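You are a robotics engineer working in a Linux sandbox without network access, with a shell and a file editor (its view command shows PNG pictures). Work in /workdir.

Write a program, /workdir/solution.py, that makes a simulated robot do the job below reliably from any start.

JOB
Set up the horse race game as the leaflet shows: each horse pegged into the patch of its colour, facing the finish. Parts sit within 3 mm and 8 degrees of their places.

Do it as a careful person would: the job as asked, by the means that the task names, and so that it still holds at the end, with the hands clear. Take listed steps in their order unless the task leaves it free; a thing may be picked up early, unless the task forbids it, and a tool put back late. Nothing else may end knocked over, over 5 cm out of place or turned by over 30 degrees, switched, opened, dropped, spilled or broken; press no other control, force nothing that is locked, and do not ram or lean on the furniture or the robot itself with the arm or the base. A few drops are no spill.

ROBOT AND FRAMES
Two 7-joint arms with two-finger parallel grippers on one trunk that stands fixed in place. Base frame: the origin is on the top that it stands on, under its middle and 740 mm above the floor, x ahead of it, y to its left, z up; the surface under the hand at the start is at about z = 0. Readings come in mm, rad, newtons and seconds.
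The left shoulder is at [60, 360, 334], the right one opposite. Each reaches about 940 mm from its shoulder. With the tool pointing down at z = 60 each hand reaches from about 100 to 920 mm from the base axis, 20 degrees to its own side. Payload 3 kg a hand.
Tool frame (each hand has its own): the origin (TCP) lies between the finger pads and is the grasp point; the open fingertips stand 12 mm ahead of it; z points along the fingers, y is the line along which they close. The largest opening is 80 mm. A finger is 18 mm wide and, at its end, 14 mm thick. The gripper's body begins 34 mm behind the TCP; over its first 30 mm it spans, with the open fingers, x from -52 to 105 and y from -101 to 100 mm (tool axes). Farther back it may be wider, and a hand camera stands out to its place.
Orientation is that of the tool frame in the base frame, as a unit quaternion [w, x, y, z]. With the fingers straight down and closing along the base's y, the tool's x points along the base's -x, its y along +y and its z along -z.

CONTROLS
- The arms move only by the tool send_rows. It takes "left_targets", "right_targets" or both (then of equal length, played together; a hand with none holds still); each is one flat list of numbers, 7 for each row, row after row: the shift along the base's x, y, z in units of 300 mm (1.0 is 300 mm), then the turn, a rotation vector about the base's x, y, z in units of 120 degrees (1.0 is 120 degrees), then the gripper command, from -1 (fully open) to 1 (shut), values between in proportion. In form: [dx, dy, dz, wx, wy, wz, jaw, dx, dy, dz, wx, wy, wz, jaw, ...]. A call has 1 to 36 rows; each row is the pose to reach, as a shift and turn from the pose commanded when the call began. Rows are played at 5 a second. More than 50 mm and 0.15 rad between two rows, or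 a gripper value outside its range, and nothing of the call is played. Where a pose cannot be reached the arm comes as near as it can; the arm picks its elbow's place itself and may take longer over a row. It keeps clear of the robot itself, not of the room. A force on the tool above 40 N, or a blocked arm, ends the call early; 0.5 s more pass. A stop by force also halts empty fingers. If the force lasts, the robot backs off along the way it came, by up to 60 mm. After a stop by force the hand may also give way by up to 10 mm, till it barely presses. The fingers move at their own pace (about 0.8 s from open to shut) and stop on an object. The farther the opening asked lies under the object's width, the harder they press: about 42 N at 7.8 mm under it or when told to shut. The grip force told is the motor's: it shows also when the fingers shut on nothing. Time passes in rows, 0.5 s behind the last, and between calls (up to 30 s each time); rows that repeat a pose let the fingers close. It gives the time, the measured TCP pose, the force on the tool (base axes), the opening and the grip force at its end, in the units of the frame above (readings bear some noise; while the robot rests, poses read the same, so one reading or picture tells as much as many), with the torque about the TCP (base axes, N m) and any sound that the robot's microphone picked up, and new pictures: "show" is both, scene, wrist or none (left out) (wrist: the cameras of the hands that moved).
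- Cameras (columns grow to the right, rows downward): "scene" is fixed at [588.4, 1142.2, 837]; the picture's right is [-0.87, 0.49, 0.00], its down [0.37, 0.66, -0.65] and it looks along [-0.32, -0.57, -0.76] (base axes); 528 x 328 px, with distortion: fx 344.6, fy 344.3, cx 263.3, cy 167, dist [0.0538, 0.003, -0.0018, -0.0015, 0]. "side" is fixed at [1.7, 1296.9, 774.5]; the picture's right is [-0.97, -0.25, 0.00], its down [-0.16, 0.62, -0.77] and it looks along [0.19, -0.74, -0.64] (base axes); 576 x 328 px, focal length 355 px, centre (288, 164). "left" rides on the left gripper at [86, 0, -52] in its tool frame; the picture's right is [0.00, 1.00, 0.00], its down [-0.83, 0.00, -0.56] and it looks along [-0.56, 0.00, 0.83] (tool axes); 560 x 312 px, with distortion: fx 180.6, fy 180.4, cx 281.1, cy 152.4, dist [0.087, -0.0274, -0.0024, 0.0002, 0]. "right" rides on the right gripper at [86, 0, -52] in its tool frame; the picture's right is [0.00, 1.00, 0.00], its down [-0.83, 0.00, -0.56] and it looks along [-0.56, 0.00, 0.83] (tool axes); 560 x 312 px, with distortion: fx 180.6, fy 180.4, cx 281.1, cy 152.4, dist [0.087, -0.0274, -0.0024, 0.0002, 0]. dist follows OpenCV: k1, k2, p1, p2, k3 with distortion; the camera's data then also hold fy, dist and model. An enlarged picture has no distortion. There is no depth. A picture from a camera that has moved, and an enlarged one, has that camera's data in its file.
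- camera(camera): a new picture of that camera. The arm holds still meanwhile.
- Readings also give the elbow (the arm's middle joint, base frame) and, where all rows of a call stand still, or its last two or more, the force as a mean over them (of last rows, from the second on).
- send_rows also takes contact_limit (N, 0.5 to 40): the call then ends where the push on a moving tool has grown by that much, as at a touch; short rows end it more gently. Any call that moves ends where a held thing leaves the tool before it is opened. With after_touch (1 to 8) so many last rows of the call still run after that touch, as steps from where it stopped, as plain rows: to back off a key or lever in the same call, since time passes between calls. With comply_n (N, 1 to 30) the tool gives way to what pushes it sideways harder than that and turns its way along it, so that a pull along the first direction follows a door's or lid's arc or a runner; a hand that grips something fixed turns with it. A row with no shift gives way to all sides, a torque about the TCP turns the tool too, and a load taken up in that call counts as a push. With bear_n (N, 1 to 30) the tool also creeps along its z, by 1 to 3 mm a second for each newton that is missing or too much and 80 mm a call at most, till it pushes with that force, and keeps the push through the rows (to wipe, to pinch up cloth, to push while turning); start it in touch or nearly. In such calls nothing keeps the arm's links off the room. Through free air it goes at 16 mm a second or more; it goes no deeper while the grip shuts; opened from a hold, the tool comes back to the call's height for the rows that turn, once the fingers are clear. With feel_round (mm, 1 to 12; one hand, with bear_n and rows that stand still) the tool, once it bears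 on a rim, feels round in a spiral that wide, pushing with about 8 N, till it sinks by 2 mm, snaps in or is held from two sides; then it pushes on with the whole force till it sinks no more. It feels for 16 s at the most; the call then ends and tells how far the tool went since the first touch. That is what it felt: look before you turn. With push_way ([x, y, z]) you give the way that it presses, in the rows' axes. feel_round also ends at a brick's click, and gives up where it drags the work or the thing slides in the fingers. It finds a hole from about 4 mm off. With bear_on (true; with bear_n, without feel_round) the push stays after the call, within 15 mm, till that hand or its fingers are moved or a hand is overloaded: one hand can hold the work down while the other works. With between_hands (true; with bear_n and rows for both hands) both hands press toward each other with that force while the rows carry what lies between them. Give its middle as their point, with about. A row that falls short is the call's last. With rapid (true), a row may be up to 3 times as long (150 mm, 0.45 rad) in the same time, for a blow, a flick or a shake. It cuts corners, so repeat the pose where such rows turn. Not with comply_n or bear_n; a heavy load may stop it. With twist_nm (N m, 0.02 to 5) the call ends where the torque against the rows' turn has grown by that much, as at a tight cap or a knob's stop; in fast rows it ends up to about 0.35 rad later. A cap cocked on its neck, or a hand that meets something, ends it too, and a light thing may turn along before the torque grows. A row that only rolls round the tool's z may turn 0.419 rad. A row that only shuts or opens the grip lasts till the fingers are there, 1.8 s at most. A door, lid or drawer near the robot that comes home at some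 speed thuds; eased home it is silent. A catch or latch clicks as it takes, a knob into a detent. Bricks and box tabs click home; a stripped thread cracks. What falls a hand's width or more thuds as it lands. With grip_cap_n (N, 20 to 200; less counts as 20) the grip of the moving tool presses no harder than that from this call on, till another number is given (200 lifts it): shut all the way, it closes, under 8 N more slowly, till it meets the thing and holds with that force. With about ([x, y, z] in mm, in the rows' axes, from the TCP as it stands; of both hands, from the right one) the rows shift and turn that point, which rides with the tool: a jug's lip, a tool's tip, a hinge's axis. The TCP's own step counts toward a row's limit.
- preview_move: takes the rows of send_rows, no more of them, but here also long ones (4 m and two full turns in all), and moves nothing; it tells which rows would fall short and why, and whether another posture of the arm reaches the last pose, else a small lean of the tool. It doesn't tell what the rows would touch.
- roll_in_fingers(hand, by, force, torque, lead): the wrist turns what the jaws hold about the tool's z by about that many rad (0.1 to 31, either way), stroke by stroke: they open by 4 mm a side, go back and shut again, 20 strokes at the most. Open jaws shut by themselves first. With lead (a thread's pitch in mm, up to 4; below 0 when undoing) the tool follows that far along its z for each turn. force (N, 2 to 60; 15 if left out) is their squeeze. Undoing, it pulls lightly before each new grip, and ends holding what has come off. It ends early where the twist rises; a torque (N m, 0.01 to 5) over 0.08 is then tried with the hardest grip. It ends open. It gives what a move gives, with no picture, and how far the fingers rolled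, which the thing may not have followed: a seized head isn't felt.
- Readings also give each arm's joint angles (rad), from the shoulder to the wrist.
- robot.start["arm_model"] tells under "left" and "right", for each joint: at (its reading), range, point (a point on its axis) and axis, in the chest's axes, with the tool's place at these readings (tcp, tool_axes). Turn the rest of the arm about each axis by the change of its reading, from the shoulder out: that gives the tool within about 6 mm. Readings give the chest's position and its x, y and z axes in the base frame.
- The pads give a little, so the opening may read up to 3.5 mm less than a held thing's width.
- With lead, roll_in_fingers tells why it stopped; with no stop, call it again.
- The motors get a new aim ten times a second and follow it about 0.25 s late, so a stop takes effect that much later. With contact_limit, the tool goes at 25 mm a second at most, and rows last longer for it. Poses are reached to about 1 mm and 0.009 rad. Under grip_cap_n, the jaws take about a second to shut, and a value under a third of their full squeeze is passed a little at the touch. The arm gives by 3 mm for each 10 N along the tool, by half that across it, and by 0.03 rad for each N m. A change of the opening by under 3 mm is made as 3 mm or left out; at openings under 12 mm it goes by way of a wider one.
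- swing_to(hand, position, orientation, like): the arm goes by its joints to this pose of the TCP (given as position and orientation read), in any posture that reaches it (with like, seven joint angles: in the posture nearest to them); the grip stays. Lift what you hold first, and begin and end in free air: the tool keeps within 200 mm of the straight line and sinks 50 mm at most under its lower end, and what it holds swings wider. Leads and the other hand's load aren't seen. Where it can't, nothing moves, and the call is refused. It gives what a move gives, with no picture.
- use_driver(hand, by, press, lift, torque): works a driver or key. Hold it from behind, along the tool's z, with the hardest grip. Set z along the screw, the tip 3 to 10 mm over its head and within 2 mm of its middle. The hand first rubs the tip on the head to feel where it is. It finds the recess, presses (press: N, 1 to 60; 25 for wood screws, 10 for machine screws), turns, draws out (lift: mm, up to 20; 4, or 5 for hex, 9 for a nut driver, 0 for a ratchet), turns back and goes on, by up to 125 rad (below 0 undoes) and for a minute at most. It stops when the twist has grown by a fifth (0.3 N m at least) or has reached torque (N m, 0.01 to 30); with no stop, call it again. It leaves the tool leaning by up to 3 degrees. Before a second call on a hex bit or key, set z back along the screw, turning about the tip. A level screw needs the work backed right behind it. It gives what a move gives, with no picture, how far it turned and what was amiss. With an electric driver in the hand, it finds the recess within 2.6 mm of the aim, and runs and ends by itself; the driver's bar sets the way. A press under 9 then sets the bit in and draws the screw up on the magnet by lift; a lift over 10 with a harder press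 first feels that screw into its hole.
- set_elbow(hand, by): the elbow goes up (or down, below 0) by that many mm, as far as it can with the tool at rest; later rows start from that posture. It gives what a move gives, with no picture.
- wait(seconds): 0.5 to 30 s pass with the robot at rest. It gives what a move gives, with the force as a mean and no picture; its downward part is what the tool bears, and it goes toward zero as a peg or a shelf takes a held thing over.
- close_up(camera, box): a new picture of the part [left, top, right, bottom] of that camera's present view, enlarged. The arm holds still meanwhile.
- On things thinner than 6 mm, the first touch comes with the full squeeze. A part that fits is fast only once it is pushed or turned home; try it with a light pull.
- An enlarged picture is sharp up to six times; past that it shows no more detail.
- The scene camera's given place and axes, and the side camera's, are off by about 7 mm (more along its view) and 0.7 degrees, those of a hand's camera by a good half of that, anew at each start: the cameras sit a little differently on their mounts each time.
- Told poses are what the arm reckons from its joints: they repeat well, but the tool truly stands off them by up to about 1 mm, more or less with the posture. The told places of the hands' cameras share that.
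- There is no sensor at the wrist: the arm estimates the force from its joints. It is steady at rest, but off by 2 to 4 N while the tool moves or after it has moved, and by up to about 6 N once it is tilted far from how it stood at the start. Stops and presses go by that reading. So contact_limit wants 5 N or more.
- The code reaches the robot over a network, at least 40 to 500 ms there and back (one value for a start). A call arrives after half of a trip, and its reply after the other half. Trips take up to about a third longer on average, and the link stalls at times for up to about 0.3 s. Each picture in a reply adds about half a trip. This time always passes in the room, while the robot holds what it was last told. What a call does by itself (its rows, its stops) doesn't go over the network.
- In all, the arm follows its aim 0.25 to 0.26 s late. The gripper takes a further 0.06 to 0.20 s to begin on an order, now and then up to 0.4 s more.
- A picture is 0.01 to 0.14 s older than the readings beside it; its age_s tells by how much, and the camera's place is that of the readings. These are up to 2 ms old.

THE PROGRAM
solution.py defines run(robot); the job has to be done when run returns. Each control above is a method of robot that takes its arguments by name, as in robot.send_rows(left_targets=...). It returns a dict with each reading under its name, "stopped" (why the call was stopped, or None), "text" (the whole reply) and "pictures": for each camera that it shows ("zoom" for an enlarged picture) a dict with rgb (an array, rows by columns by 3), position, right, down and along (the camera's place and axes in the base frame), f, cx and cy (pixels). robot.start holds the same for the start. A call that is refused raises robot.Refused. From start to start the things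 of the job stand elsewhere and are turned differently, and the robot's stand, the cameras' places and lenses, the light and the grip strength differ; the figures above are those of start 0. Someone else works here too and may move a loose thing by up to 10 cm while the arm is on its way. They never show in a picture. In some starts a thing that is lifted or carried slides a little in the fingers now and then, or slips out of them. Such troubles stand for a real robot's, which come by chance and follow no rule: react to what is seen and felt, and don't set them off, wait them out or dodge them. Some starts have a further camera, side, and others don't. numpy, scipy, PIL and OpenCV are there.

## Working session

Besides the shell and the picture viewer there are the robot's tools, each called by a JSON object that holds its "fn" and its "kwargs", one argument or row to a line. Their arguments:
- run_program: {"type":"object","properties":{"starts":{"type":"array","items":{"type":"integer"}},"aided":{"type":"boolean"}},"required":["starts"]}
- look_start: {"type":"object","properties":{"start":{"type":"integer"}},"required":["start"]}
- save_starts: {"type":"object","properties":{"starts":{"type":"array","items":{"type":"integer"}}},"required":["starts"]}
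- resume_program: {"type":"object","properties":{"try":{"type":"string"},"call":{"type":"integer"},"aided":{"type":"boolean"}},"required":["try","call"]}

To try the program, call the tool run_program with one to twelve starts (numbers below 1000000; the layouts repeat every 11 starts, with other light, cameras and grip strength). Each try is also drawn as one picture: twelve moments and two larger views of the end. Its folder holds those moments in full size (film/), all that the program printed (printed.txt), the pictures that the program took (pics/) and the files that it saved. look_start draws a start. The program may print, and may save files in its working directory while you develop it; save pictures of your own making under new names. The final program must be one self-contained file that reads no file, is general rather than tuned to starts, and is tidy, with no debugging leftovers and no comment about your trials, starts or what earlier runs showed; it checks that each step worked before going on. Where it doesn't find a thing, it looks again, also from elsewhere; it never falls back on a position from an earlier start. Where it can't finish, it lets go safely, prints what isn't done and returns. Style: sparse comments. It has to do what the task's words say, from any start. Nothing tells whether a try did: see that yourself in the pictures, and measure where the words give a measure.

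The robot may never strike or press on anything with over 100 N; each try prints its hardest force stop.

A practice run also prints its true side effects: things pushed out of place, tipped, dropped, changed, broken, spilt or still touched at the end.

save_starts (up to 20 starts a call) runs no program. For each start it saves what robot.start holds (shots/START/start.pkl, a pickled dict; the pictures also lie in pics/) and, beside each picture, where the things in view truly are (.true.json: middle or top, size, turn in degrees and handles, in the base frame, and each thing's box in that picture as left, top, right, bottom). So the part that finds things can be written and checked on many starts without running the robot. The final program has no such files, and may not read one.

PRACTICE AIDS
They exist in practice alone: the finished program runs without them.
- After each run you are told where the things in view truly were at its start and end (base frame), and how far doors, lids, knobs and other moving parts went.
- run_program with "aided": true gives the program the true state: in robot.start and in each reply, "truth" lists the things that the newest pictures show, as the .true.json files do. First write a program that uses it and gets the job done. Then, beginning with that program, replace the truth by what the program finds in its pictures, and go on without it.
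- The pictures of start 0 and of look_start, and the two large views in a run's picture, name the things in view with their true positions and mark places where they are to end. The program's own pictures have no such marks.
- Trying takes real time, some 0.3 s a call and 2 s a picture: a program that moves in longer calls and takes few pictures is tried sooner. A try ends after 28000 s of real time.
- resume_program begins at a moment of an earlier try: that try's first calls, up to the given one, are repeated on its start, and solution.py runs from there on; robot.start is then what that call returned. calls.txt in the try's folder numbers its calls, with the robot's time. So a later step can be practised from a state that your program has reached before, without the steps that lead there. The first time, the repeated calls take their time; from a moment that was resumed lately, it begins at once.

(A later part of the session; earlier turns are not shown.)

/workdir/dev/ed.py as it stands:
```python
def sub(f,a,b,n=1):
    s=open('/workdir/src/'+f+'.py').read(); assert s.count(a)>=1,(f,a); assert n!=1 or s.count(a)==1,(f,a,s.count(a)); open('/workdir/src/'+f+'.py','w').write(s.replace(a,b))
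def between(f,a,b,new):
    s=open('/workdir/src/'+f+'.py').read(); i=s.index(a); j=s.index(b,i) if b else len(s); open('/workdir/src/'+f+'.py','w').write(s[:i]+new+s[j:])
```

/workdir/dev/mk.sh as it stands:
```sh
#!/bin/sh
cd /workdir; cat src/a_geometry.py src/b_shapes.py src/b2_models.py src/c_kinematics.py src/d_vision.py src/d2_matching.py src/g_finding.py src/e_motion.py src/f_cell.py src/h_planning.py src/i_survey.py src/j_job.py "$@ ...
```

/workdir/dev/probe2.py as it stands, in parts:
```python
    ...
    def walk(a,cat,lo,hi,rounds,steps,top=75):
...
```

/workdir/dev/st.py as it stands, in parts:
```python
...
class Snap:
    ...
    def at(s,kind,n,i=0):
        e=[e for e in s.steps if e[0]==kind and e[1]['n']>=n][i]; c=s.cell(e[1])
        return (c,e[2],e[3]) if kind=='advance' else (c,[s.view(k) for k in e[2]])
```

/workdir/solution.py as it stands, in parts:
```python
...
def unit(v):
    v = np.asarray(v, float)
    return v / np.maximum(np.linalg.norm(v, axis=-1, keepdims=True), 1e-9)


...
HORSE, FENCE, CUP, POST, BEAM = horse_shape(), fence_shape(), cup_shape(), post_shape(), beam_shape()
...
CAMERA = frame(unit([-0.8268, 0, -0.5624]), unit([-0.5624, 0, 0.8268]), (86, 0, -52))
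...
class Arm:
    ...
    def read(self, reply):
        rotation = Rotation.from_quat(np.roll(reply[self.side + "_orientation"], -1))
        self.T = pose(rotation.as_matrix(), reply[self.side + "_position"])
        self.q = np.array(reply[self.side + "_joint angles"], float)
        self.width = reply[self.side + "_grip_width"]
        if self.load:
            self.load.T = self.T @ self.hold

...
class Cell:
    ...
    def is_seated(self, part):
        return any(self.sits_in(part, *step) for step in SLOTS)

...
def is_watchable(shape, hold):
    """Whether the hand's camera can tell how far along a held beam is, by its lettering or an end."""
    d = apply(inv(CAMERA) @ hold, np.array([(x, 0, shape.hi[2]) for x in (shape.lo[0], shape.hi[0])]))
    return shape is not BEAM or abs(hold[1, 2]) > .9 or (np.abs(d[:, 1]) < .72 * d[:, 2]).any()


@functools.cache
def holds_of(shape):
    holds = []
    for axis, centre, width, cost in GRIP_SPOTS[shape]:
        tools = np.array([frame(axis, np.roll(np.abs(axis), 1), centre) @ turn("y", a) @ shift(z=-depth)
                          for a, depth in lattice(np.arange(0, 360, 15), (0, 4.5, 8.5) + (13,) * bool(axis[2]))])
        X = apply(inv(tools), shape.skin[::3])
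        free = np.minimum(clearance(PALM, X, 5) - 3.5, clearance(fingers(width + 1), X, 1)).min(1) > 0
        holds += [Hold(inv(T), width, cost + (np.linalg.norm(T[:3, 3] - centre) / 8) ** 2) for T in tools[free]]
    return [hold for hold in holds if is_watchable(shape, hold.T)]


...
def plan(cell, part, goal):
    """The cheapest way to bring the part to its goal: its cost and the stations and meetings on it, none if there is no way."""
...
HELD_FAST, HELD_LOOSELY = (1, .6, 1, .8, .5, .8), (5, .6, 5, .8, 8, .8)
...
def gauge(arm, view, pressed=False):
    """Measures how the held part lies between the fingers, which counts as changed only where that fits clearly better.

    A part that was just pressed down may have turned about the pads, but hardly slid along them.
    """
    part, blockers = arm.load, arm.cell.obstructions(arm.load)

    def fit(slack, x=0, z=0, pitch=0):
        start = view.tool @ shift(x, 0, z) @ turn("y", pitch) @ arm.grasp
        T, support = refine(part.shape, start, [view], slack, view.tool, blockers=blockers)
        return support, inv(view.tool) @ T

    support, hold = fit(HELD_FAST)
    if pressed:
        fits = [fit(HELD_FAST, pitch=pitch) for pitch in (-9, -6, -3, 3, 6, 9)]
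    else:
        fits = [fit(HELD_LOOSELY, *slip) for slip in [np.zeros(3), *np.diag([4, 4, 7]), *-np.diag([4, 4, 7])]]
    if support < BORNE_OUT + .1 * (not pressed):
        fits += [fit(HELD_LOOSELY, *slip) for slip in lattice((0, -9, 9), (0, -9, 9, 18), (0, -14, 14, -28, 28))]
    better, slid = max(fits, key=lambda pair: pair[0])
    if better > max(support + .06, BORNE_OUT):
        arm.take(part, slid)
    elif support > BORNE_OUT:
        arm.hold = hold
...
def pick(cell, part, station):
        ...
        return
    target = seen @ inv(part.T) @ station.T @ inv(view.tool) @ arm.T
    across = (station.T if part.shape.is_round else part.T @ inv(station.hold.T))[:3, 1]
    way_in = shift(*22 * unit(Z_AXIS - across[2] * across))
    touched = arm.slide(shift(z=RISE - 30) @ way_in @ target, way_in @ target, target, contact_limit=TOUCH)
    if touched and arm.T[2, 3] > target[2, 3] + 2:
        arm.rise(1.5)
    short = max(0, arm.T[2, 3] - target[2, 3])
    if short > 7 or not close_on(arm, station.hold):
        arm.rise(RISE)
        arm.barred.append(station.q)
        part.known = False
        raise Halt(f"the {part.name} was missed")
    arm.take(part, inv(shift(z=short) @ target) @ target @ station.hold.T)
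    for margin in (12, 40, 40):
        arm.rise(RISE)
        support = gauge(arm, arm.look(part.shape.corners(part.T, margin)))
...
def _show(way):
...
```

```bash
cd /workdir; cp -r src src_bak13; python - <<'E'
exec(open('dev/ed.py').read())
sub('j_job','if short > 7 or','if short > 8.5 or')
sub('j_job','''    A part that was just pressed down may have turned about the pads, but hardly slid along them.
''','''    A part that was just pressed down on two pegs may have turned about the pads, but hardly slid along them.
''')
sub('j_job','''        fits = [fit(HELD_FAST, pitch=pitch) for pitch in (-9, -6, -3, 3, 6, 9)]
''','''        fits = [fit(HELD_FAST, pitch=pitch) for pitch in ((0,) if part.shape.is_round else (-9, -6, -3, 3, 6, 9))]
''')
sub('h_planning','''@functools.cache
def holds_of''','''def is_end_on(shape, hold):
    """Whether the hand's camera looks along a held post, which hides how it leans."""
    return shape is POST and abs(unit(hold[:3, 3] - CAMERA[:3, 3]) @ hold[:3, 2]) > .95


@functools.cache
def holds_of''')
sub('h_planning','''    return [hold for hold in holds if is_watchable(shape, hold.T)]''','''    return [hold._replace(cost=hold.cost + 2 * is_end_on(shape, hold.T)) for hold in holds if is_watchable(shape, hold.T)]''')
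E
sh dev/mk.sh; awk 'length>132{print FILENAME": "FNR": "length}' src/*.py; python -m pyflakes solution.py 2>&1 | head; python - <<'E'
import re,ast,collections
src=open('/workdir/solution.py').read()
t=ast.parse(src); names=[]
for n in ast.walk(t):
    if isinstance(n,(ast.FunctionDef,ast.ClassDef)): names.append(n.name)
for n in t.body:
    if isinstance(n,ast.Assign):
        names+= [x.id for tg in n.targets for x in ast.walk(tg) if isinstance(x,ast.Name)]
print([n for n in names if len(re.findall(r'\b'+n+r'\b',src))<2])
exec(open('/workdir/dev/st.py').read())
print(sum(is_end_on(POST,h.T) for h in holds_of(POST)),len(holds_of(POST)))
for run,n in(('041_start990',409),('042_start999',456),('042_start1001',507)):
    c,name,slot=Snap(run).at('advance',n)
    for p in c.parts:
        if p.name=='post' and not c.is_seated(p): print(run,p.centre,_show(plan(c,p,c.board.T@slot)))
E
```

```text
src/d2_matching.py: 86: 133
src/h_planning.py: 328: 133
python3.13: No module named pyflakes
['run']
69 247
041_start990 [458.5 250.2  60. ] 2.8 [r c1.1 tilt45 roll-0 at[ 0.  0. 57.] w14+14] [r c1.7 tilt45 roll0 at[ 0.  0. 57.] w14+7]
042_start999 [408.7 232.6  57.4] 1.8 [r c0.4 tilt23 roll-9 at[ 0.  0. 57.] w14+14] [r c1.4 tilt45 roll0 at[ 0.  0. 57.] w14+7]
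042_start1001 [458.8 203.8  58. ] 2.9 [r c1.1 tilt45 roll-0 at[ 0.  0. 57.] w14+14] [r c1.7 tilt45 roll0 at[ 0.  0. 57.] w14+7]
```

```bash
cd /workdir; sed -n 86p src/d2_matching.py; sed -n 328p src/h_planning.py; sh dev/mk.sh dev/wrap.py; tail -3 solution.py
```

```text
            stencil = weight * (palette == index) / (weight.sum() + 1e-6) - (colour == thing.colour) * .6 * surround / surround.sum()
            room = clearance(cell.leaflet.solids() + KEEP_OFF, part.centre, 130) + clearance(cell.part_solids(part), part.centre, 50)
    hook('make_room',lambda c,p,g:log('MAKE ROOM',p.name,p.centre))
    hook('shove',lambda c,p,s:log('SHOVE',p.name,p.centre,s.arm.side,f'tilt {angle(s.T[:3,2],-Z_AXIS):.0f}',s.T[:3,3],s.closing[:3,3]),lambda r,c,p,s:log('  shoved to',p.centre,tr(p.name,p.centre)))
    _run(R); log('end')
```

{"fn": "run_program", "kwargs": {
  "starts": [994]
}}

```text
start 994: the program ran to its end; ended at 640 s after 415 calls; force stops 0; side effects: none; picture: runs/045_start994/film.png
truly, at the start (base frame, mm): race track board middle [310.0, 385.0, 11.0], turned -91.0 degrees; red horse middle [527.0, 663.0, 25.0], turned -47.0 degrees; blue horse middle [157.0, 776.0, 25.0], turned -36.0 degrees; yellow horse middle [250.0, 637.0, 35.0], turned -90.0 degrees; purple horse middle [484.0, 814.0, 25.0], turned -153.0 degrees; orange horse middle [59.0, 637.0, 25.0], turned -143.0 degrees; black horse middle [377.0, 809.0, 25.0], turned 11.0 degrees; white fence middle [225.0, 102.0, 30.0], turned -90.0 degrees; white fence middle [270.0, 102.0, 30.0], turned -90.0 degrees; white fence middle [315.0, 102.0, 30.0], turned -90.0 degrees; white fence middle [549.0, 97.0, 20.0], turned 47.0 degrees; striped post middle [415.0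, 150.0, 58.0], turned -90.0 degrees; striped post middle [415.0, 102.0, 58.0], turned -90.0 degrees; little gold cup middle [129.0, 180.0, 25.0], turned 147.0 degrees; finish beam middle [274.0, -6.0, 13.0], turned -89.0 degrees; race game leaflet middle [616.0, 387.0, 133.0], turned -90.0 degrees
truly, at the end (base frame, mm): race track board middle [310.0, 385.0, 11.0], turned -91.0 degrees; red horse middle [403.0, 515.0, 37.0], turned -91.0 degrees; blue horse middle [366.0, 452.0, 37.0], turned -91.0 degrees; yellow horse middle [331.0, 516.0, 37.0], turned -91.0 degrees; purple horse middle [294.0, 454.0, 37.0], turned -91.0 degrees; orange horse middle [259.0, 518.0, 37.0], turned -91.0 degrees; black horse middle [222.0, 454.0, 37.0], turned -91.0 degrees; white fence middle [190.0, 492.0, 32.0], turned 89.0 degrees; white fence middle [187.0, 364.0, 32.0], turned -91.0 degrees; white fence middle [435.0, 486.0, 32.0], turned -91.0 degrees; white fence middle [432.0, 358.0, 32.0], turned 88.0 degrees; striped post middle [430.0, 266.0, 60.0], turned 119.0 degrees; striped post middle [186.0, 271.0, 60.0], turned -3.0 degrees; little gold cup middle [324.0, 226.0, 37.0], turned 42.0 degrees; finish beam middle [308.0, 269.0, 110.0], turned -91.0 degrees
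The game is set up.
```

{"fn": "run_program", "kwargs": {
  "starts": [1100,1101,1102,1103,1104,1105,1106,1107,1108,1109,1110]
}}

```text
start 1100: the program ran to its end; ended at 941 s after 510 calls; force stops 0; side effects: none; picture: runs/046_start1100/film.png
truly, at the start (base frame, mm): race track board middle [319.0, 469.0, 11.0], turned -92.0 degrees; red horse middle [503.0, 848.0, 25.0], turned -177.0 degrees; blue horse middle [320.0, 925.0, 25.0], turned -27.0 degrees; yellow horse middle [109.0, 737.0, 25.0], turned 20.0 degrees; purple horse middle [131.0, 869.0, 25.0], turned -136.0 degrees; orange horse middle [459.0, 687.0, 25.0], turned -16.0 degrees; black horse middle [57.0, 604.0, 25.0], turned -25.0 degrees; white fence middle [112.0, 222.0, 5.0], turned 52.0 degrees; white fence middle [79.0, 110.0, 20.0], turned 110.0 degrees; white fence middle [359.0, 203.0, 30.0], turned -90.0 degrees; white fence middle [122.0, 536.0, 20.0], turned 86.0 degrees; striped post middle [459.0, 251.0, 58.0], turned -90.0 degrees; striped post middle [459.0, 203.0, 58.0], turned -90.0 degrees; little gold cup middle [459.0, 155.0, 35.0], turned -90.0 degrees; finish beam middle [349.0, 103.0, 13.0], turned -95.0 degrees; vanilla ring donut middle [399.0, 14.0, 18.0], turned -82.0 degrees
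truly, at the end (base frame, mm): race track board middle [319.0, 468.0, 11.0], turned -92.0 degrees; red horse middle [414.0, 598.0, 37.0], turned -92.0 degrees; blue horse middle [376.0, 535.0, 37.0], turned -92.0 degrees; yellow horse middle [342.0, 600.0, 37.0], turned -91.0 degrees; purple horse middle [304.0, 537.0, 37.0], turned -92.0 degrees; orange horse middle [270.0, 602.0, 37.0], turned -92.0 degrees; black horse middle [232.0, 540.0, 37.0], turned -92.0 degrees; white fence middle [197.0, 449.0, 32.0], turned -92.0 degrees; white fence middle [201.0, 576.0, 32.0], turned 88.0 degrees; white fence middle [441.0, 440.0, 32.0], turned 88.0 degrees; white fence middle [445.0, 569.0, 32.0], turned -92.0 degrees; striped post middle [194.0, 356.0, 60.0], turned 13.0 degrees; striped post middle [438.0, 348.0, 60.0], turned 163.0 degrees; little gold cup middle [332.0, 310.0, 37.0], turned 133.0 degrees; finish beam middle [316.0, 353.0, 110.0], turned -92.0 degrees
The game is set up.

start 1101: the program ran to its end; ended at 1004 s after 530 calls; force stops 0; side effects: none; picture: runs/046_start1101/film.png
truly, at the start (base frame, mm): race track board middle [361.0, 276.0, 11.0], turned -90.0 degrees; red horse middle [353.0, 211.0, 28.0], turned 156.0 degrees; blue horse middle [307.0, 754.0, 25.0], turned -60.0 degrees; yellow horse middle [467.0, 573.0, 25.0], turned 84.0 degrees; purple horse middle [162.0, 492.0, 25.0], turned -148.0 degrees; orange horse middle [464.0, 664.0, 25.0], turned 68.0 degrees; black horse middle [393.0, 682.0, 25.0], turned 173.0 degrees; white fence middle [216.0, -4.0, 30.0], turned -92.0 degrees; white fence middle [261.0, -5.0, 30.0], turned -92.0 degrees; white fence middle [123.0, -16.0, 20.0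], turned 61.0 degrees; white fence middle [351.0, -9.0, 30.0], turned -92.0 degrees; striped post middle [408.0, 37.0, 58.0], turned -92.0 degrees; striped post middle [406.0, -11.0, 58.0], turned -92.0 degrees; little gold cup middle [547.0, 22.0, 25.0], turned 60.0 degrees; finish beam middle [347.0, -110.0, 13.0], turned -87.0 degrees; race game leaflet middle [620.0, 269.0, 133.0], turned -89.0 degrees
truly, at the end (base frame, mm): race track board middle [361.0, 272.0, 11.0], turned -90.0 degrees; red horse middle [451.0, 405.0, 37.0], turned -90.0 degrees; blue horse middle [415.0, 341.0, 37.0], turned -89.0 degrees; yellow horse middle [379.0, 405.0, 37.0], turned -89.0 degrees; purple horse middle [343.0, 340.0, 37.0], turned -90.0 degrees; orange horse middle [306.0, 403.0, 37.0], turned -90.0 degrees; black horse middle [271.0, 340.0, 37.0], turned -90.0 degrees; white fence middle [239.0, 375.0, 32.0], turned 90.0 degrees; white fence middle [483.0, 249.0, 32.0], turned 90.0 degrees; white fence middle [239.0, 247.0, 32.0], turned -90.0 degrees; white fence middle [483.0, 377.0, 32.0], turned -90.0 degrees; striped post middle [484.0, 157.0, 60.0], turned -31.0 degrees; striped post middle [240.0, 155.0, 60.0], turned -121.0 degrees; little gold cup middle [380.0, 115.0, 37.0], turned 120.0 degrees; finish beam middle [362.0, 156.0, 110.0], turned 91.0 degrees
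Setback: the orange horse slipped out
The game is set up.

start 1102: the program ran to its end; ended at 811 s after 488 calls; force stops 0; side effects: none; picture: runs/046_start1102/film.png
truly, at the start (base frame, mm): race track board middle [335.0, 180.0, 11.0], turned -90.0 degrees; red horse middle [531.0, 466.0, 25.0], turned -77.0 degrees; blue horse middle [476.0, 602.0, 25.0], turned -172.0 degrees; yellow horse middle [100.0, 173.0, 25.0], turned -136.0 degrees; purple horse middle [111.0, 570.0, 25.0], turned 3.0 degrees; orange horse middle [469.0, 404.0, 25.0], turned -43.0 degrees; black horse middle [378.0, 653.0, 25.0], turned -178.0 degrees; white fence middle [217.0, -130.0, 30.0], turned -54.0 degrees; white fence middle [129.0, -130.0, 20.0], turned -99.0 degrees; white fence middle [316.0, -101.0, 30.0], turned -94.0 degrees; white fence middle [361.0, -104.0, 30.0], turned -94.0 degrees; striped post middle [419.0, -60.0, 58.0], turned -94.0 degrees; striped post middle [416.0, -108.0, 58.0], turned -94.0 degrees; little gold cup middle [501.0, -107.0, 12.0], turned 93.0 degrees; finish beam middle [332.0, -210.0, 13.0], turned -92.0 degrees; race game leaflet middle [608.0, 142.0, 133.0], turned -88.0 degrees
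truly, at the end (base frame, mm): race track board middle [335.0, 180.0, 11.0], turned -90.0 degrees; red horse middle [425.0, 312.0, 37.0], turned -91.0 degrees; blue horse middle [389.0, 248.0, 37.0], turned -90.0 degrees; yellow horse middle [353.0, 312.0, 37.0], turned -90.0 degrees; purple horse middle [317.0, 248.0, 37.0], turned -90.0 degrees; orange horse middle [281.0, 313.0, 37.0], turned -90.0 degrees; black horse middle [245.0, 248.0, 37.0], turned -90.0 degrees; white fence middle [213.0, 157.0, 32.0], turned -91.0 degrees; white fence middle [213.0, 284.0, 32.0], turned 90.0 degrees; white fence middle [457.0, 156.0, 32.0], turned -90.0 degrees; white fence middle [457.0, 284.0, 32.0], turned -91.0 degrees; striped post middle [456.0, 64.0, 60.0], turned 131.0 degrees; striped post middle [213.0, 65.0, 60.0], turned -49.0 degrees; little gold cup middle [352.0, 22.0, 37.0], turned 166.0 degrees; finish beam middle [335.0, 65.0, 110.0], turned -90.0 degrees
Setback: the left arm has no way there
The game is set up.

start 1103: the program ran to its end; ended at 853 s after 513 calls; force stops 0; side effects: none; picture: runs/046_start1103/film.png
truly, at the start (base frame, mm): race track board middle [333.0, 36.0, 11.0], turned -86.0 degrees; red horse middle [214.0, 465.0, 25.0], turned -81.0 degrees; blue horse middle [457.0, 277.0, 25.0], turned 90.0 degrees; yellow horse middle [279.0, 502.0, 25.0], turned 74.0 degrees; purple horse middle [59.0, 175.0, 25.0], turned 123.0 degrees; orange horse middle [500.0, 296.0, 25.0], turned -97.0 degrees; black horse middle [438.0, 504.0, 25.0], turned -158.0 degrees; white fence middle [225.0, -248.0, 30.0], turned -90.0 degrees; white fence middle [93.0, -128.0, 20.0], turned 95.0 degrees; white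 fence middle [315.0, -248.0, 30.0], turned -90.0 degrees; white fence middle [111.0, -207.0, 20.0], turned -1.0 degrees; striped post middle [415.0, -200.0, 58.0], turned -90.0 degrees; striped post middle [415.0, -248.0, 58.0], turned -90.0 degrees; little gold cup middle [516.0, -275.0, 25.0], turned 66.0 degrees; finish beam middle [357.0, -355.0, 13.0], turned -85.0 degrees; race game leaflet middle [615.0, 16.0, 133.0], turned -90.0 degrees
truly, at the end (base frame, mm): race track board middle [331.0, 36.0, 11.0], turned -86.0 degrees; red horse middle [411.0, 175.0, 37.0], turned -85.0 degrees; blue horse middle [380.0, 108.0, 37.0], turned -85.0 degrees; yellow horse middle [339.0, 169.0, 37.0], turned -86.0 degrees; purple horse middle [308.0, 103.0, 37.0], turned -86.0 degrees; orange horse middle [267.0, 164.0, 37.0], turned -86.0 degrees; black horse middle [237.0, 98.0, 37.0], turned -86.0 degrees; white fence middle [455.0, 22.0, 32.0], turned -86.0 degrees; white fence middle [445.0, 150.0, 32.0], turned -86.0 degrees; striped post middle [462.0, -70.0, 60.0], turned -130.0 degrees; striped post middle [219.0, -88.0, 60.0], turned 155.0 degrees; little gold cup middle [361.0, -120.0, 37.0], turned -66.0 degrees; finish beam middle [340.0, -79.0, 110.0], turned 94.0 degrees
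Setback: the black horse slipped out
Setback: the fence slipped out
The game is set up.

start 1104: the program ran to its end; ended at 1002 s after 546 calls; force stops 0; side effects: none; picture: runs/046_start1104/film.png
truly, at the start (base frame, mm): race track board middle [310.0, 385.0, 11.0], turned -91.0 degrees; red horse middle [527.0, 663.0, 25.0], turned -47.0 degrees; blue horse middle [157.0, 776.0, 25.0], turned -36.0 degrees; yellow horse middle [250.0, 637.0, 35.0], turned -90.0 degrees; purple horse middle [484.0, 814.0, 25.0], turned -153.0 degrees; orange horse middle [59.0, 637.0, 25.0], turned -143.0 degrees; black horse middle [377.0, 809.0, 25.0], turned 11.0 degrees; white fence middle [225.0, 102.0, 30.0], turned -90.0 degrees; white fence middle [270.0, 102.0, 30.0], turned -90.0 degrees; white fence middle [315.0, 102.0, 30.0], turned -90.0 degrees; white fence middle [549.0, 97.0, 20.0], turned 47.0 degrees; striped post middle [415.0, 150.0, 58.0], turned -90.0 degrees; striped post middle [415.0, 102.0, 58.0], turned -90.0 degrees; little gold cup middle [129.0, 180.0, 25.0], turned 147.0 degrees; finish beam middle [274.0, -6.0, 13.0], turned -89.0 degrees; vanilla ring donut middle [399.0, -86.0, 18.0], turned -82.0 degrees
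truly, at the end (base frame, mm): race track board middle [309.0, 384.0, 11.0], turned -91.0 degrees; red horse middle [402.0, 515.0, 37.0], turned -91.0 degrees; blue horse middle [365.0, 452.0, 37.0], turned -91.0 degrees; yellow horse middle [330.0, 516.0, 37.0], turned -91.0 degrees; purple horse middle [293.0, 452.0, 37.0], turned -91.0 degrees; orange horse middle [259.0, 517.0, 37.0], turned -91.0 degrees; black horse middle [221.0, 454.0, 37.0], turned -91.0 degrees; white fence middle [190.0, 491.0, 32.0], turned 89.0 degrees; white fence middle [187.0, 363.0, 32.0], turned -91.0 degrees; white fence middle [433.0, 486.0, 32.0], turned -91.0 degrees; white fence middle [431.0, 358.0, 32.0], turned 88.0 degrees; striped post middle [429.0, 266.0, 60.0], turned 134.0 degrees; striped post middle [185.0, 271.0, 60.0], turned -2.0 degrees; little gold cup middle [324.0, 226.0, 37.0], turned -139.0 degrees; finish beam middle [308.0, 268.0, 110.0], turned -91.0 degrees
Setback: the board was not found
The game is set up.

start 1105: the program ran to its end; ended at 958 s after 525 calls; force stops 0; side effects: none; picture: runs/046_start1105/film.png
truly, at the start (base frame, mm): race track board middle [343.0, 383.0, 11.0], turned -89.0 degrees; red horse middle [83.0, 662.0, 25.0], turned -25.0 degrees; blue horse middle [512.0, 700.0, 25.0], turned 83.0 degrees; yellow horse middle [460.0, 629.0, 25.0], turned 163.0 degrees; purple horse middle [182.0, 675.0, 6.0], turned 164.0 degrees; orange horse middle [63.0, 496.0, 25.0], turned -127.0 degrees; black horse middle [353.0, 827.0, 25.0], turned -46.0 degrees; white fence middle [216.0, 72.0, 30.0], turned 125.0 degrees; white fence middle [270.0, 102.0, 30.0], turned -90.0 degrees; white fence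 middle [328.0, 179.0, 20.0], turned -179.0 degrees; white fence middle [360.0, 102.0, 30.0], turned -90.0 degrees; striped post middle [415.0, 150.0, 58.0], turned -90.0 degrees; striped post middle [415.0, 102.0, 58.0], turned -90.0 degrees; little gold cup middle [519.0, 115.0, 25.0], turned -154.0 degrees; finish beam middle [271.0, -6.0, 13.0], turned -89.0 degrees; vanilla ring donut middle [399.0, -86.0, 18.0], turned -82.0 degrees
truly, at the end (base frame, mm): race track board middle [342.0, 383.0, 11.0], turned -88.0 degrees; red horse middle [429.0, 518.0, 37.0], turned -89.0 degrees; blue horse middle [394.0, 453.0, 37.0], turned -88.0 degrees; yellow horse middle [357.0, 516.0, 37.0], turned -89.0 degrees; purple horse middle [323.0, 451.0, 37.0], turned -88.0 degrees; orange horse middle [285.0, 514.0, 37.0], turned -89.0 degrees; black horse middle [251.0, 448.0, 37.0], turned -89.0 degrees; white fence middle [221.0, 356.0, 32.0], turned -88.0 degrees; white fence middle [218.0, 483.0, 32.0], turned 92.0 degrees; white fence middle [462.0, 490.0, 32.0], turned -89.0 degrees; white fence middle [465.0, 363.0, 32.0], turned 92.0 degrees; striped post middle [468.0, 271.0, 60.0], turned 137.0 degrees; striped post middle [224.0, 263.0, 60.0], turned -44.0 degrees; little gold cup middle [365.0, 225.0, 37.0], turned -46.0 degrees; finish beam middle [346.0, 267.0, 110.0], turned 92.0 degrees
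Setback: the beam was missed
Setback: the posts are not up
Setback: the posts are not up
Setback: the posts are not up
The game is set up.

start 1106: the program ran to its end; ended at 755 s after 443 calls; force stops 0; side effects: none; picture: runs/046_start1106/film.png
truly, at the start (base frame, mm): race track board middle [325.0, 272.0, 11.0], turned -91.0 degrees; red horse middle [330.0, 749.0, 25.0], turned 58.0 degrees; blue horse middle [512.0, 582.0, 25.0], turned 6.0 degrees; yellow horse middle [218.0, 723.0, 25.0], turned 168.0 degrees; purple horse middle [78.0, 539.0, 25.0], turned 92.0 degrees; orange horse middle [169.0, 498.0, 25.0], turned -139.0 degrees; black horse middle [519.0, 642.0, 25.0], turned 111.0 degrees; white fence middle [72.0, 194.0, 20.0], turned -38.0 degrees; white fence middle [117.0, 28.0, 20.0], turned 41.0 degrees; white fence middle [322.0, -10.0, 30.0], turned -88.0 degrees; white fence middle [367.0, -8.0, 30.0], turned -88.0 degrees; striped post middle [420.0, 42.0, 58.0], turned -88.0 degrees; striped post middle [422.0, -6.0, 58.0], turned -88.0 degrees; little gold cup middle [72.0, -72.0, 25.0], turned -29.0 degrees; finish beam middle [466.0, -113.0, 13.0], turned 91.0 degrees; race game leaflet middle [586.0, 332.0, 133.0], turned -90.0 degrees
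truly, at the end (base frame, mm): race track board middle [325.0, 271.0, 11.0], turned -92.0 degrees; red horse middle [418.0, 400.0, 37.0], turned -92.0 degrees; blue horse middle [380.0, 338.0, 37.0], turned -91.0 degrees; yellow horse middle [346.0, 402.0, 37.0], turned -91.0 degrees; purple horse middle [308.0, 340.0, 37.0], turned -91.0 degrees; orange horse middle [274.0, 404.0, 37.0], turned -92.0 degrees; black horse middle [236.0, 342.0, 37.0], turned -92.0 degrees; white fence middle [205.0, 378.0, 32.0], turned 88.0 degrees; white fence middle [202.0, 250.0, 32.0], turned -92.0 degrees; white fence middle [446.0, 243.0, 32.0], turned 89.0 degrees; white fence middle [449.0, 371.0, 32.0], turned -92.0 degrees; striped post middle [443.0, 151.0, 60.0], turned 17.0 degrees; striped post middle [200.0, 158.0, 60.0], turned -118.0 degrees; little gold cup middle [338.0, 112.0, 37.0], turned 30.0 degrees; finish beam middle [322.0, 155.0, 110.0], turned -92.0 degrees
The game is set up.

start 1107: the program ran to its end; ended at 1053 s after 494 calls; force stops 0; side effects: none; picture: runs/046_start1107/film.png
truly, at the start (base frame, mm): race track board middle [335.0, 380.0, 11.0], turned -90.0 degrees; red horse middle [480.0, 681.0, 25.0], turned -138.0 degrees; blue horse middle [124.0, 643.0, 25.0], turned 101.0 degrees; yellow horse middle [471.0, 625.0, 25.0], turned -10.0 degrees; purple horse middle [135.0, 491.0, 25.0], turned -30.0 degrees; orange horse middle [400.0, 637.0, 35.0], turned -90.0 degrees; black horse middle [178.0, 647.0, 6.0], turned 148.0 degrees; white fence middle [241.0, 117.0, 30.0], turned -96.0 degrees; white fence middle [285.0, 112.0, 30.0], turned -96.0 degrees; white fence middle [111.0, 142.0, 20.0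], turned 42.0 degrees; white fence middle [375.0, 103.0, 30.0], turned -96.0 degrees; striped post middle [434.0, 146.0, 58.0], turned -96.0 degrees; striped post middle [430.0, 98.0, 58.0], turned -96.0 degrees; little gold cup middle [516.0, 105.0, 25.0], turned 85.0 degrees; finish beam middle [335.0, -4.0, 13.0], turned -90.0 degrees; horse block middle [325.0, 680.0, 10.0], turned -90.0 degrees
truly, at the end (base frame, mm): race track board middle [335.0, 380.0, 11.0], turned -90.0 degrees; red horse middle [425.0, 512.0, 37.0], turned -90.0 degrees; blue horse middle [389.0, 448.0, 37.0], turned -90.0 degrees; yellow horse middle [353.0, 513.0, 37.0], turned -90.0 degrees; purple horse middle [317.0, 448.0, 37.0], turned -89.0 degrees; orange horse middle [281.0, 512.0, 37.0], turned -90.0 degrees; black horse middle [245.0, 448.0, 37.0], turned -90.0 degrees; white fence middle [213.0, 484.0, 32.0], turned 90.0 degrees; white fence middle [457.0, 357.0, 32.0], turned -90.0 degrees; white fence middle [213.0, 356.0, 32.0], turned 90.0 degrees; white fence middle [457.0, 485.0, 32.0], turned -90.0 degrees; striped post middle [457.0, 264.0, 60.0], turned 23.0 degrees; striped post middle [213.0, 264.0, 60.0], turned -49.0 degrees; little gold cup middle [353.0, 222.0, 37.0], turned -5.0 degrees; finish beam middle [335.0, 264.0, 110.0], turned -90.0 degrees
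The game is set up.

start 1108: the program ran to its end; ended at 932 s after 571 calls; force stops 0; side effects: none; picture: runs/046_start1108/film.png
truly, at the start (base frame, mm): race track board middle [341.0, -512.0, 11.0], turned -92.0 degrees; red horse middle [325.0, -263.0, 35.0], turned -90.0 degrees; blue horse middle [475.0, -77.0, 25.0], turned -66.0 degrees; yellow horse middle [137.0, -238.0, 25.0], turned 24.0 degrees; purple horse middle [138.0, -473.0, 25.0], turned -153.0 degrees; orange horse middle [206.0, -82.0, 25.0], turned -10.0 degrees; black horse middle [544.0, -174.0, 25.0], turned -173.0 degrees; white fence middle [225.0, -798.0, 30.0], turned -90.0 degrees; white fence middle [270.0, -798.0, 30.0], turned -90.0 degrees; white fence middle [116.0, -595.0, 20.0], turned -84.0 degrees; white fence middle [130.0, -774.0, 20.0], turned 31.0 degrees; striped post middle [415.0, -750.0, 58.0], turned -90.0 degrees; striped post middle [415.0, -798.0, 58.0], turned -90.0 degrees; little gold cup middle [469.0, -748.0, 25.0], turned -119.0 degrees; finish beam middle [375.0, -908.0, 13.0], turned -89.0 degrees; fence block middle [325.0, -798.0, 10.0], turned -90.0 degrees
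truly, at the end (base frame, mm): race track board middle [337.0, -510.0, 11.0], turned -91.0 degrees; red horse middle [429.0, -380.0, 37.0], turned -91.0 degrees; blue horse middle [392.0, -444.0, 37.0], turned -91.0 degrees; yellow horse middle [357.0, -379.0, 37.0], turned -91.0 degrees; purple horse middle [320.0, -442.0, 37.0], turned -91.0 degrees; orange horse middle [285.0, -377.0, 37.0], turned -91.0 degrees; black horse middle [248.0, -441.0, 37.0], turned -91.0 degrees; white fence middle [216.0, -404.0, 32.0], turned -91.0 degrees; white fence middle [458.0, -536.0, 32.0], turned -91.0 degrees; white fence middle [460.0, -409.0, 32.0], turned -91.0 degrees; white fence middle [214.0, -532.0, 32.0], turned 89.0 degrees; striped post middle [457.0, -629.0, 60.0], turned 44.0 degrees; striped post middle [212.0, -624.0, 60.0], turned 94.0 degrees; little gold cup middle [352.0, -669.0, 37.0], turned -1.0 degrees; finish beam middle [334.0, -626.0, 110.0], turned -91.0 degrees
Setback: the red horse slipped out
Setback: the right arm was stopped
Setback: the purple horse slipped out
Setback: the left arm has no way there
The game is set up.

start 1109: the program ran to its end; ended at 781 s after 438 calls; force stops 0; side effects: none; picture: runs/046_start1109/film.png
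truly, at the start (base frame, mm): race track board middle [339.0, 478.0, 11.0], turned -93.0 degrees; red horse middle [150.0, 493.0, 25.0], turned 53.0 degrees; blue horse middle [301.0, 939.0, 25.0], turned -119.0 degrees; yellow horse middle [130.0, 828.0, 25.0], turned -157.0 degrees; purple horse middle [93.0, 645.0, 25.0], turned -3.0 degrees; orange horse middle [466.0, 715.0, 25.0], turned 111.0 degrees; black horse middle [554.0, 812.0, 25.0], turned 54.0 degrees; white fence middle [225.0, 202.0, 30.0], turned -90.0 degrees; white fence middle [270.0, 202.0, 30.0], turned -90.0 degrees; white fence middle [566.0, 179.0, 20.0], turned -141.0 degrees; white fence middle [360.0, 202.0, 30.0], turned -90.0 degrees; striped post middle [415.0, 250.0, 58.0], turned -90.0 degrees; striped post middle [415.0, 202.0, 58.0], turned -90.0 degrees; little gold cup middle [119.0, 229.0, 25.0], turned 120.0 degrees; finish beam middle [389.0, 87.0, 13.0], turned -88.0 degrees; vanilla ring donut middle [399.0, 14.0, 18.0], turned -82.0 degrees
truly, at the end (base frame, mm): race track board middle [339.0, 478.0, 11.0], turned -93.0 degrees; red horse middle [436.0, 605.0, 37.0], turned -93.0 degrees; blue horse middle [397.0, 543.0, 37.0], turned -93.0 degrees; yellow horse middle [364.0, 608.0, 37.0], turned -92.0 degrees; purple horse middle [325.0, 546.0, 37.0], turned -93.0 degrees; orange horse middle [292.0, 613.0, 37.0], turned -93.0 degrees; black horse middle [253.0, 550.0, 37.0], turned -93.0 degrees; white fence middle [223.0, 588.0, 32.0], turned 87.0 degrees; white fence middle [216.0, 460.0, 32.0], turned 87.0 degrees; white fence middle [460.0, 448.0, 32.0], turned -93.0 degrees; white fence middle [466.0, 576.0, 32.0], turned -93.0 degrees; striped post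 middle [212.0, 368.0, 60.0], turned 0.0 degrees; striped post middle [456.0, 356.0, 60.0], turned -92.0 degrees; little gold cup middle [350.0, 319.0, 37.0], turned 102.0 degrees; finish beam middle [334.0, 362.0, 110.0], turned -93.0 degrees
The game is set up.

start 1110: the program ran to its end; ended at 703 s after 442 calls; force stops 0; side effects: none; picture: runs/046_start1110/film.png
truly, at the start (base frame, mm): race track board middle [318.0, -27.0, 11.0], turned -90.0 degrees; red horse middle [83.0, 177.0, 25.0], turned 109.0 degrees; blue horse middle [475.0, 347.0, 25.0], turned -62.0 degrees; yellow horse middle [135.0, 166.0, 25.0], turned 102.0 degrees; purple horse middle [299.0, 317.0, 35.0], turned -90.0 degrees; orange horse middle [374.0, 231.0, 35.0], turned -90.0 degrees; black horse middle [302.0, 410.0, 25.0], turned 33.0 degrees; white fence middle [225.0, -298.0, 30.0], turned -90.0 degrees; white fence middle [80.0, -191.0, 20.0], turned 100.0 degrees; white fence middle [315.0, -298.0, 30.0], turned -90.0 degrees; white fence middle [577.0, -256.0, 20.0], turned -125.0 degrees; striped post middle [415.0, -250.0, 58.0], turned -90.0 degrees; striped post middle [415.0, -298.0, 58.0], turned -90.0 degrees; little gold cup middle [492.0, -331.0, 11.0], turned 77.0 degrees; finish beam middle [273.0, -408.0, 13.0], turned -94.0 degrees; race game leaflet middle [605.0, 28.0, 133.0], turned -92.0 degrees
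truly, at the end (base frame, mm): race track board middle [318.0, -27.0, 11.0], turned -90.0 degrees; red horse middle [409.0, 104.0, 37.0], turned -91.0 degrees; blue horse middle [372.0, 41.0, 37.0], turned -90.0 degrees; yellow horse middle [337.0, 105.0, 37.0], turned -90.0 degrees; purple horse middle [301.0, 41.0, 37.0], turned -90.0 degrees; orange horse middle [265.0, 105.0, 37.0], turned -90.0 degrees; black horse middle [229.0, 41.0, 37.0], turned -91.0 degrees; white fence middle [196.0, -50.0, 32.0], turned 89.0 degrees; white fence middle [197.0, 78.0, 32.0], turned 90.0 degrees; white fence middle [440.0, -52.0, 32.0], turned 90.0 degrees; white fence middle [441.0, 76.0, 32.0], turned -90.0 degrees; striped post middle [440.0, -144.0, 60.0], turned -105.0 degrees; striped post middle [196.0, -142.0, 60.0], turned -135.0 degrees; little gold cup middle [335.0, -185.0, 37.0], turned -90.0 degrees; finish beam middle [318.0, -143.0, 110.0], turned -90.0 degrees; chocolate ring donut middle [241.0, -644.0, 18.0], turned 169.0 degrees
The game is set up.
```

```bash
cd /workdir; grep -c BUG runs/046_*/log.txt | tr '\n' ' '; grep FLIP runs/046_*/log.txt | cut -c1-160 | head; echo; head -40 runs/046_start1104/log.txt | cut -c1-200; echo ------; grep -B8 -A32 "was missed" runs/046_start1105/log.txt | cut -c1-200; echo -----; grep -B6 -A6 "was stopped" runs/046_start1108/log.txt | cut -c1-420
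```

```text
runs/046_start1100/log.txt:0 runs/046_start1101/log.txt:0 runs/046_start1102/log.txt:0 runs/046_start1103/log.txt:0 runs/046_start1104/log.txt:0 runs/046_start1105/log.txt:0 runs/046_start1106/log.txt:0 runs/046_start1107/log.txt:0 runs/046_start1108/log.txt:0 runs/046_start1109/log.txt:0 runs/046_start1110/log.txt:0 runs/046_start1103/log.txt: 309  489.3  144     FLIP fence ['tumbled_finds'] [ 224.3 -248.5   45.3] [0.3 0.  1. ]
runs/046_start1103/log.txt: 309  489.3  144     FLIP fence ['tumbled_finds'] [ 224.3 -248.6   45.2] [0.3 0.  0.9]
runs/046_start1103/log.txt: 309  489.3  144     FLIP fence ['tumbled_finds'] [ 224.2 -248.3   45.2] [0.3 0.  1. ]
runs/046_start1103/log.txt: 309  489.3  144     FLIP fence ['tumbled_finds'] [ 224.4 -248.4   45.2] [0.3 0.  0.9]
runs/046_start1103/log.txt: 309  489.3  144     FLIP fence ['tumbled_finds'] [ 224.2 -248.3   45.2] [0.3 0.  1. ]
runs/046_start1103/log.txt: 309  489.3  144     FLIP fence ['tumbled_finds'] [ 224.4 -248.7   45.4] [ 0.3 -0.   1. ]
runs/046_start1109/log.txt: 279  470.1  126     FLIP fence ['inspect'] [221.3 205.1  29.8] [-0. -0. -1.]
runs/046_start1110/log.txt: 267  409.2  113     FLIP fence ['tumbled_finds'] [ 314.2 -298.7   45. ] [ 0. -0.  1.]
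runs/046_start1110/log.txt: 267  409.2  113     FLIP fence ['tumbled_finds'] [ 314.3 -298.6   45.1] [ 0. -0.  1.]
runs/046_start1110/log.txt: 267  409.2  113     FLIP fence ['tumbled_finds'] [ 314.1 -298.6   39. ] [0. 0. 1.]

   1    0.0    4    search board [(0.9, 313, 384, 11), (0.9, 313, 384, 11), (0.61, 312, 351, 11), (0.56, 312, 385, 11), (0.56, 312, 385, 11)]
   1    0.0    4 glimpse 0.9 (array([312.8, 383.6]), -91)
   9   16.4    5 tour [array([330.9, 679.9, 354.8])]
   9   16.4    8    search board [(0.57, 306, 388, 11), (0.57, 306, 388, 11), (0.33, 307, 385, 11), (0.33, 307, 385, 11), (0.25, 260, 423, 11)]
  26   49.6   17 tour [array([558.1, 383.5, 354.4]), array([374.9, 253.7, 377.7]), array([427.6, 383.4, 355.2])]
  26   49.6   25    search board [(0.59, 313, 392, 11), (0.59, 313, 392, 11), (0.36, 313, 394, 11), (0.34, 313, 387, 11), (0.22, 260, 424, 11)]
  71  109.7   36 tour [array([529.5, -45.3, 354.1]), array([141.2, 803.6, 376.9]), array([ 331.7, -312.6,  354.5]), array([522.7, 803.3, 378.5]), array([399.6,  76.5, 354.4])]
  71  109.7   45    search board [(0.59, 313, 386, 11), (0.59, 313, 386, 11), (0.36, 313, 393, 11), (0.33, 313, 389, 11), (0.24, 311, 175, 11)]
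  71  109.7   54 HALT in find_board the board was not found
  71  109.7   54 HALT in get_ready the board was not found
  72  109.7   58    search board [(0.89, 313, 383, 11), (0.89, 313, 383, 11), (0.62, 312, 351, 11), (0.62, 312, 351, 11), (0.55, 312, 385, 11)]
  72  109.7   58 glimpse 0.89 (array([312.8, 383.5]), -91)
  80  145.1   58 tour [array([331.2, 679.4, 354.4])]
  80  145.1   61    search board [(0.57, 306, 388, 11), (0.57, 306, 388, 11), (0.33, 307, 385, 11), (0.32, 307, 385, 11), (0.23, 235, 430, 11)]
  97  178.0   69 tour [array([557.8, 384.4, 354.7]), array([375.1, 253.6, 378.1]), array([427.3, 383.8, 354.8])]
  97  178.0   77    search board [(0.6, 313, 392, 11), (0.6, 313, 392, 11), (0.36, 314, 394, 11), (0.34, 314, 387, 11), (0.22, 260, 424, 11)]
  97  178.0   77 board [313.4 391.7  22. ] -90.8
 104  200.4   80 align left True [ 2.8  2.6 -6.6 -0.2  0.  -0. ] [310.1 385.1  22. ] -90.9
 114  227.9   83 align right True [-0.6 -2.3  1.   0.2 -0.2 -0.4] [308.9 386.   22.2] -90.9
 154  271.6   85 tour [array([529.3,  92.8, 352. ]), array([333.9, 995.2, 361.4]), array([262.3, 232.7, 361.5]), array([300.8, 280.3, 361. ]), array([263.1, 844.9, 360.8])]
 154  271.6   86    search leaflet [(0.73, 542, 387, 44), (0.72, 542, 387, 44), (0.58, 543, 400, 44), (0.4, 553, 387, 44), (0.37, 542, 181, 44)]
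 154  271.6   87    search block [(1.1, 325, 679, 10), (1.1, 325, 679, 10), (0.94, 342, 666, 10), (0.94, 342, 666, 10), (0.55, 338, 80, 10)]
 154  271.6   88    search block [(0.93, 325, 102, 10), (0.93, 325, 102, 10), (0.93, 325, 102, 10), (0.73, 310, 656, 10), (0.73, 310, 656, 10)]
 154  271.6   93    search beam [(0.97, 274, -6, 13), (0.9, 275, -6, 13), (0.64, 221, -7, 13), (0.59, 227, -7, 13), (0.47, 178, -8, 13)]
 154  271.6   95    search post [(0.43, 262, -32, 8), (0.42, 538, 658, 8), (0.41, 539, 656, 8), (0.38, 246, -33, 8), (0.34, 254, -32, 8)]
 154  271.6   96    search cup [(0.77, 130, 180, 25), (0.59, 126, 179, 25), (0.5, 333, 524, 34), (0.49, 328, 525, 34), (0.48, 130, 180, 12)]
 154  271.6  110    search fence [(0.94, 316, 102, 30), (0.89, 270, 102, 30), (0.88, 315, 102, 30), (0.83, 225, 102, 30), (0.81, 548, 97, 20)]
 154  271.6  112    search purple horse [(1.09, 483, 813, 25), (1.09, 483, 813, 25), (0.76, 484, 814, 25), (0.61, 482, 817, 25)]
 154  271.6  114    search orange horse [(0.95, 60, 638, 25), (0.91, 60, 637, 25), (0.73, 61, 638, 25), (0.6, 63, 633, 25), (0.35, 238, -162, 6)]
 154  271.6  118    search black horse [(0.72, 378, 809, 25), (0.7, 483, 813, 25), (0.53, 421, -63, 25), (0.52, 421, -120, 25), (0.5, 413, -118, 25)]
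 154  271.6  121    search red horse [(0.99, 526, 663, 25), (0.99, 527, 663, 25), (0.83, 527, 662, 25), (0.37, 532, 657, 23)]
 154  271.6  121    search blue horse [(1.01, 157, 775, 25), (0.74, 156, 775, 25), (0.7, 147, 762, 6), (0.62, 145, 763, 6)]
 154  271.6  125    search yellow horse [(1.01, 250, 636, 35), (0.87, 250, 637, 35), (0.87, 251, 647, 45), (0.83, 251, 650, 45), (0.4, 241, 627, 26)]
 154  271.6  125 stock; missing ['post', 'post'] True
 197  357.6  127 tour [array([561.1, 525.4, 360.6]), array([ 329.2, -183.8,  361.3]), array([328.4, 563.2, 384.4]), array([399.8, 578.2, 360.5]), array([525.4, 588.7, 384. ]), array([ 269.3, -155.4,  
 197  357.6  134    search post [(0.8, 415, 102, 60), (0.79, 415, 150, 60), (0.44, 257, -36, 8), (0.44, 294, -36, 8), (0.43, 258, -36, 8)]
 197  357.6  134 stock; missing [] True
 197  357.6  134 ===  yellow horse [-132.   18.    0.]
 197  357.6  135  plan yellow horse [250.2 635.5  34.7] 2.3 [l c1.0 tilt45 roll0 at[ 0. -0. 22.] w10+14] [l c1.3 tilt45 roll0 at[ 0. -0. 22.] w10+7]
 197  357.6  135   pick
------
 420  762.2  152     gauge 0.70 0.70 n2 0.70  [-0.7 -0.1  0.2] [-0.1  0.3  0. ] tilt 0.3 
 420  762.2  152    INSERT True -0.2 [ 0.3  0.5 -0.2]
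 423  766.0  152     seat post True True 0.66 0.48 
 423  766.0  152 ===  beam [116.   0.  75.]
 423  766.0  153  plan beam [271.1  -6.7  13. ] 1.1 [l c0.1 tilt0 roll0 at[-55.   0.  18.] w16+14] [l c0.1 tilt0 roll0 at[-55.   0.  18.] w16+7]
 423  766.0  153   pick
 431  784.2  154     fit inspect beam 0.90 [ 0.1  1.5 -0.1 -0.   0.1 -0.1] yaw 1.6 tilt 0.1 
 432  787.9  154    rows l 4 [326.3  -3.9  38.6] F [-0.3 -1.   0.7] w 30.4  the force on the tool changed by as much as was a
 434  790.6  154 HALT in pick the beam was missed
 434  790.6  154 HUNT beam
 439  792.9  154 tour [array([412.3,  -5.2, 370.6])]
 442  797.1  155 tour [array([393.8, 258.5, 349.5])]
 442  797.1  155     seat post False False 0.00 0.00 
 442  797.1  155     seat post False False 0.00 0.00 
 442  797.1  155     seat beam False False 0.00 0.00 0.00 0.00 
 442  797.1  156    search beam [(1.22, 323, 6, 13), (0.63, 317, 2, 8), (0.47, 323, 12, 13), (0.46, 320, 20, 28)]
 442  797.1  158    search post [(0.78, 223, 264, 60), (0.73, 229, 256, 70), (0.49, 207, 287, 30), (0.49, 206, 288, 30), (0.48, 207, 286, 30)]
 442  797.1  167    tumbled post [(0.67, 236, 245, 53, 45), (0.65, 235, 247, 52, 45), (0.64, 236, 248, 51, 45), (0.55, 226, 260, 45, 37)]
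 442  797.1  177    tumbled post [(0.65, 238, 243, 54, 42), (0.65, 243, 236, 63, 43), (0.61, 239, 242, 57, 43), (0.5, 235, 252, 48, 45)]
 442  797.1  177 stock; missing [] True
 442  797.1  177  found beam [323.2   6.3  13. ] tilt 0 0 
 442  797.1  177 REVIEW
 447  822.6  177 tour [array([551. , 272.7, 349.4])]
 447  822.6  177     fit review board 0.81 [ 0.   1.   0.  -0.   0.   0.2] yaw -88.2 tilt 0.0 
 447  822.6  177     seat yellow horse True True 0.74 0.28 0.29 0.29 
 447  822.6  177     seat blue horse True True 0.76 0.29 0.29 0.24 
 447  822.6  177     seat red horse True True 0.81 0.47 0.40 0.31 
 447  822.6  178     seat black horse True True 0.68 0.30 0.27 0.33 
 447  822.6  178     seat orange horse True True 0.73 0.25 0.28 0.32 
 447  822.6  178     seat purple horse True True 0.74 0.24 0.25 0.26 
 447  822.6  178     seat fence True True 0.61 0.32 0.25 0.28 
 447  822.6  178     seat fence True True 0.79 0.44 0.54 0.58 
 447  822.6  178     seat fence True True 0.76 0.56 0.58 0.62 
 447  822.6  179     seat fence True True 0.57 0.32 0.25 0.29 
 447  822.6  179     seat cup True True 0.66 0.58 
 447  822.6  179     seat post True True 0.75 0.53 
 447  822.6  179 ===  yellow horse [-132.   18.    0.]
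 447  822.6  179 ===  blue horse [-68.  54.   0.]
 447  822.6  179 ===  red horse [-132.   90.    0.]
 447  822.6  179 ===  black horse [-68. -90.   0.]
 447  822.6  179 ===  orange horse [-132.  -54.    0.]
-----
left_ft_torque: [-0.52, -0.17, -0.21]
left_grip_width: 17.9
left_finger_force: 0.1
left_joint angles: [0.009, -0.452, -0.009, 2.353, -0.002, 1.237, -0.796]
left_elbow: [-3.9, 3
 267  398.8  112    SOUND heard: thud
 267  398.8  112 HALT in place the right arm was stopped
 267  398.8  112  plan purple horse [ 325.5 -443.5  417. ] 2.1 [r c2.1 tilt15 roll-0 at[-0.  0. 22.] w6+7]
 267  398.8  112   place
 268  400.9  112 HALT in place the purple horse slipped out
 268  400.9  112 HUNT purple horse
 275  406.8  113 tour [array([ 455.3, -633. ,  380.3])]
 280  409.8  113 tour [array([ 560.5, -347.4,  356.6])]
```

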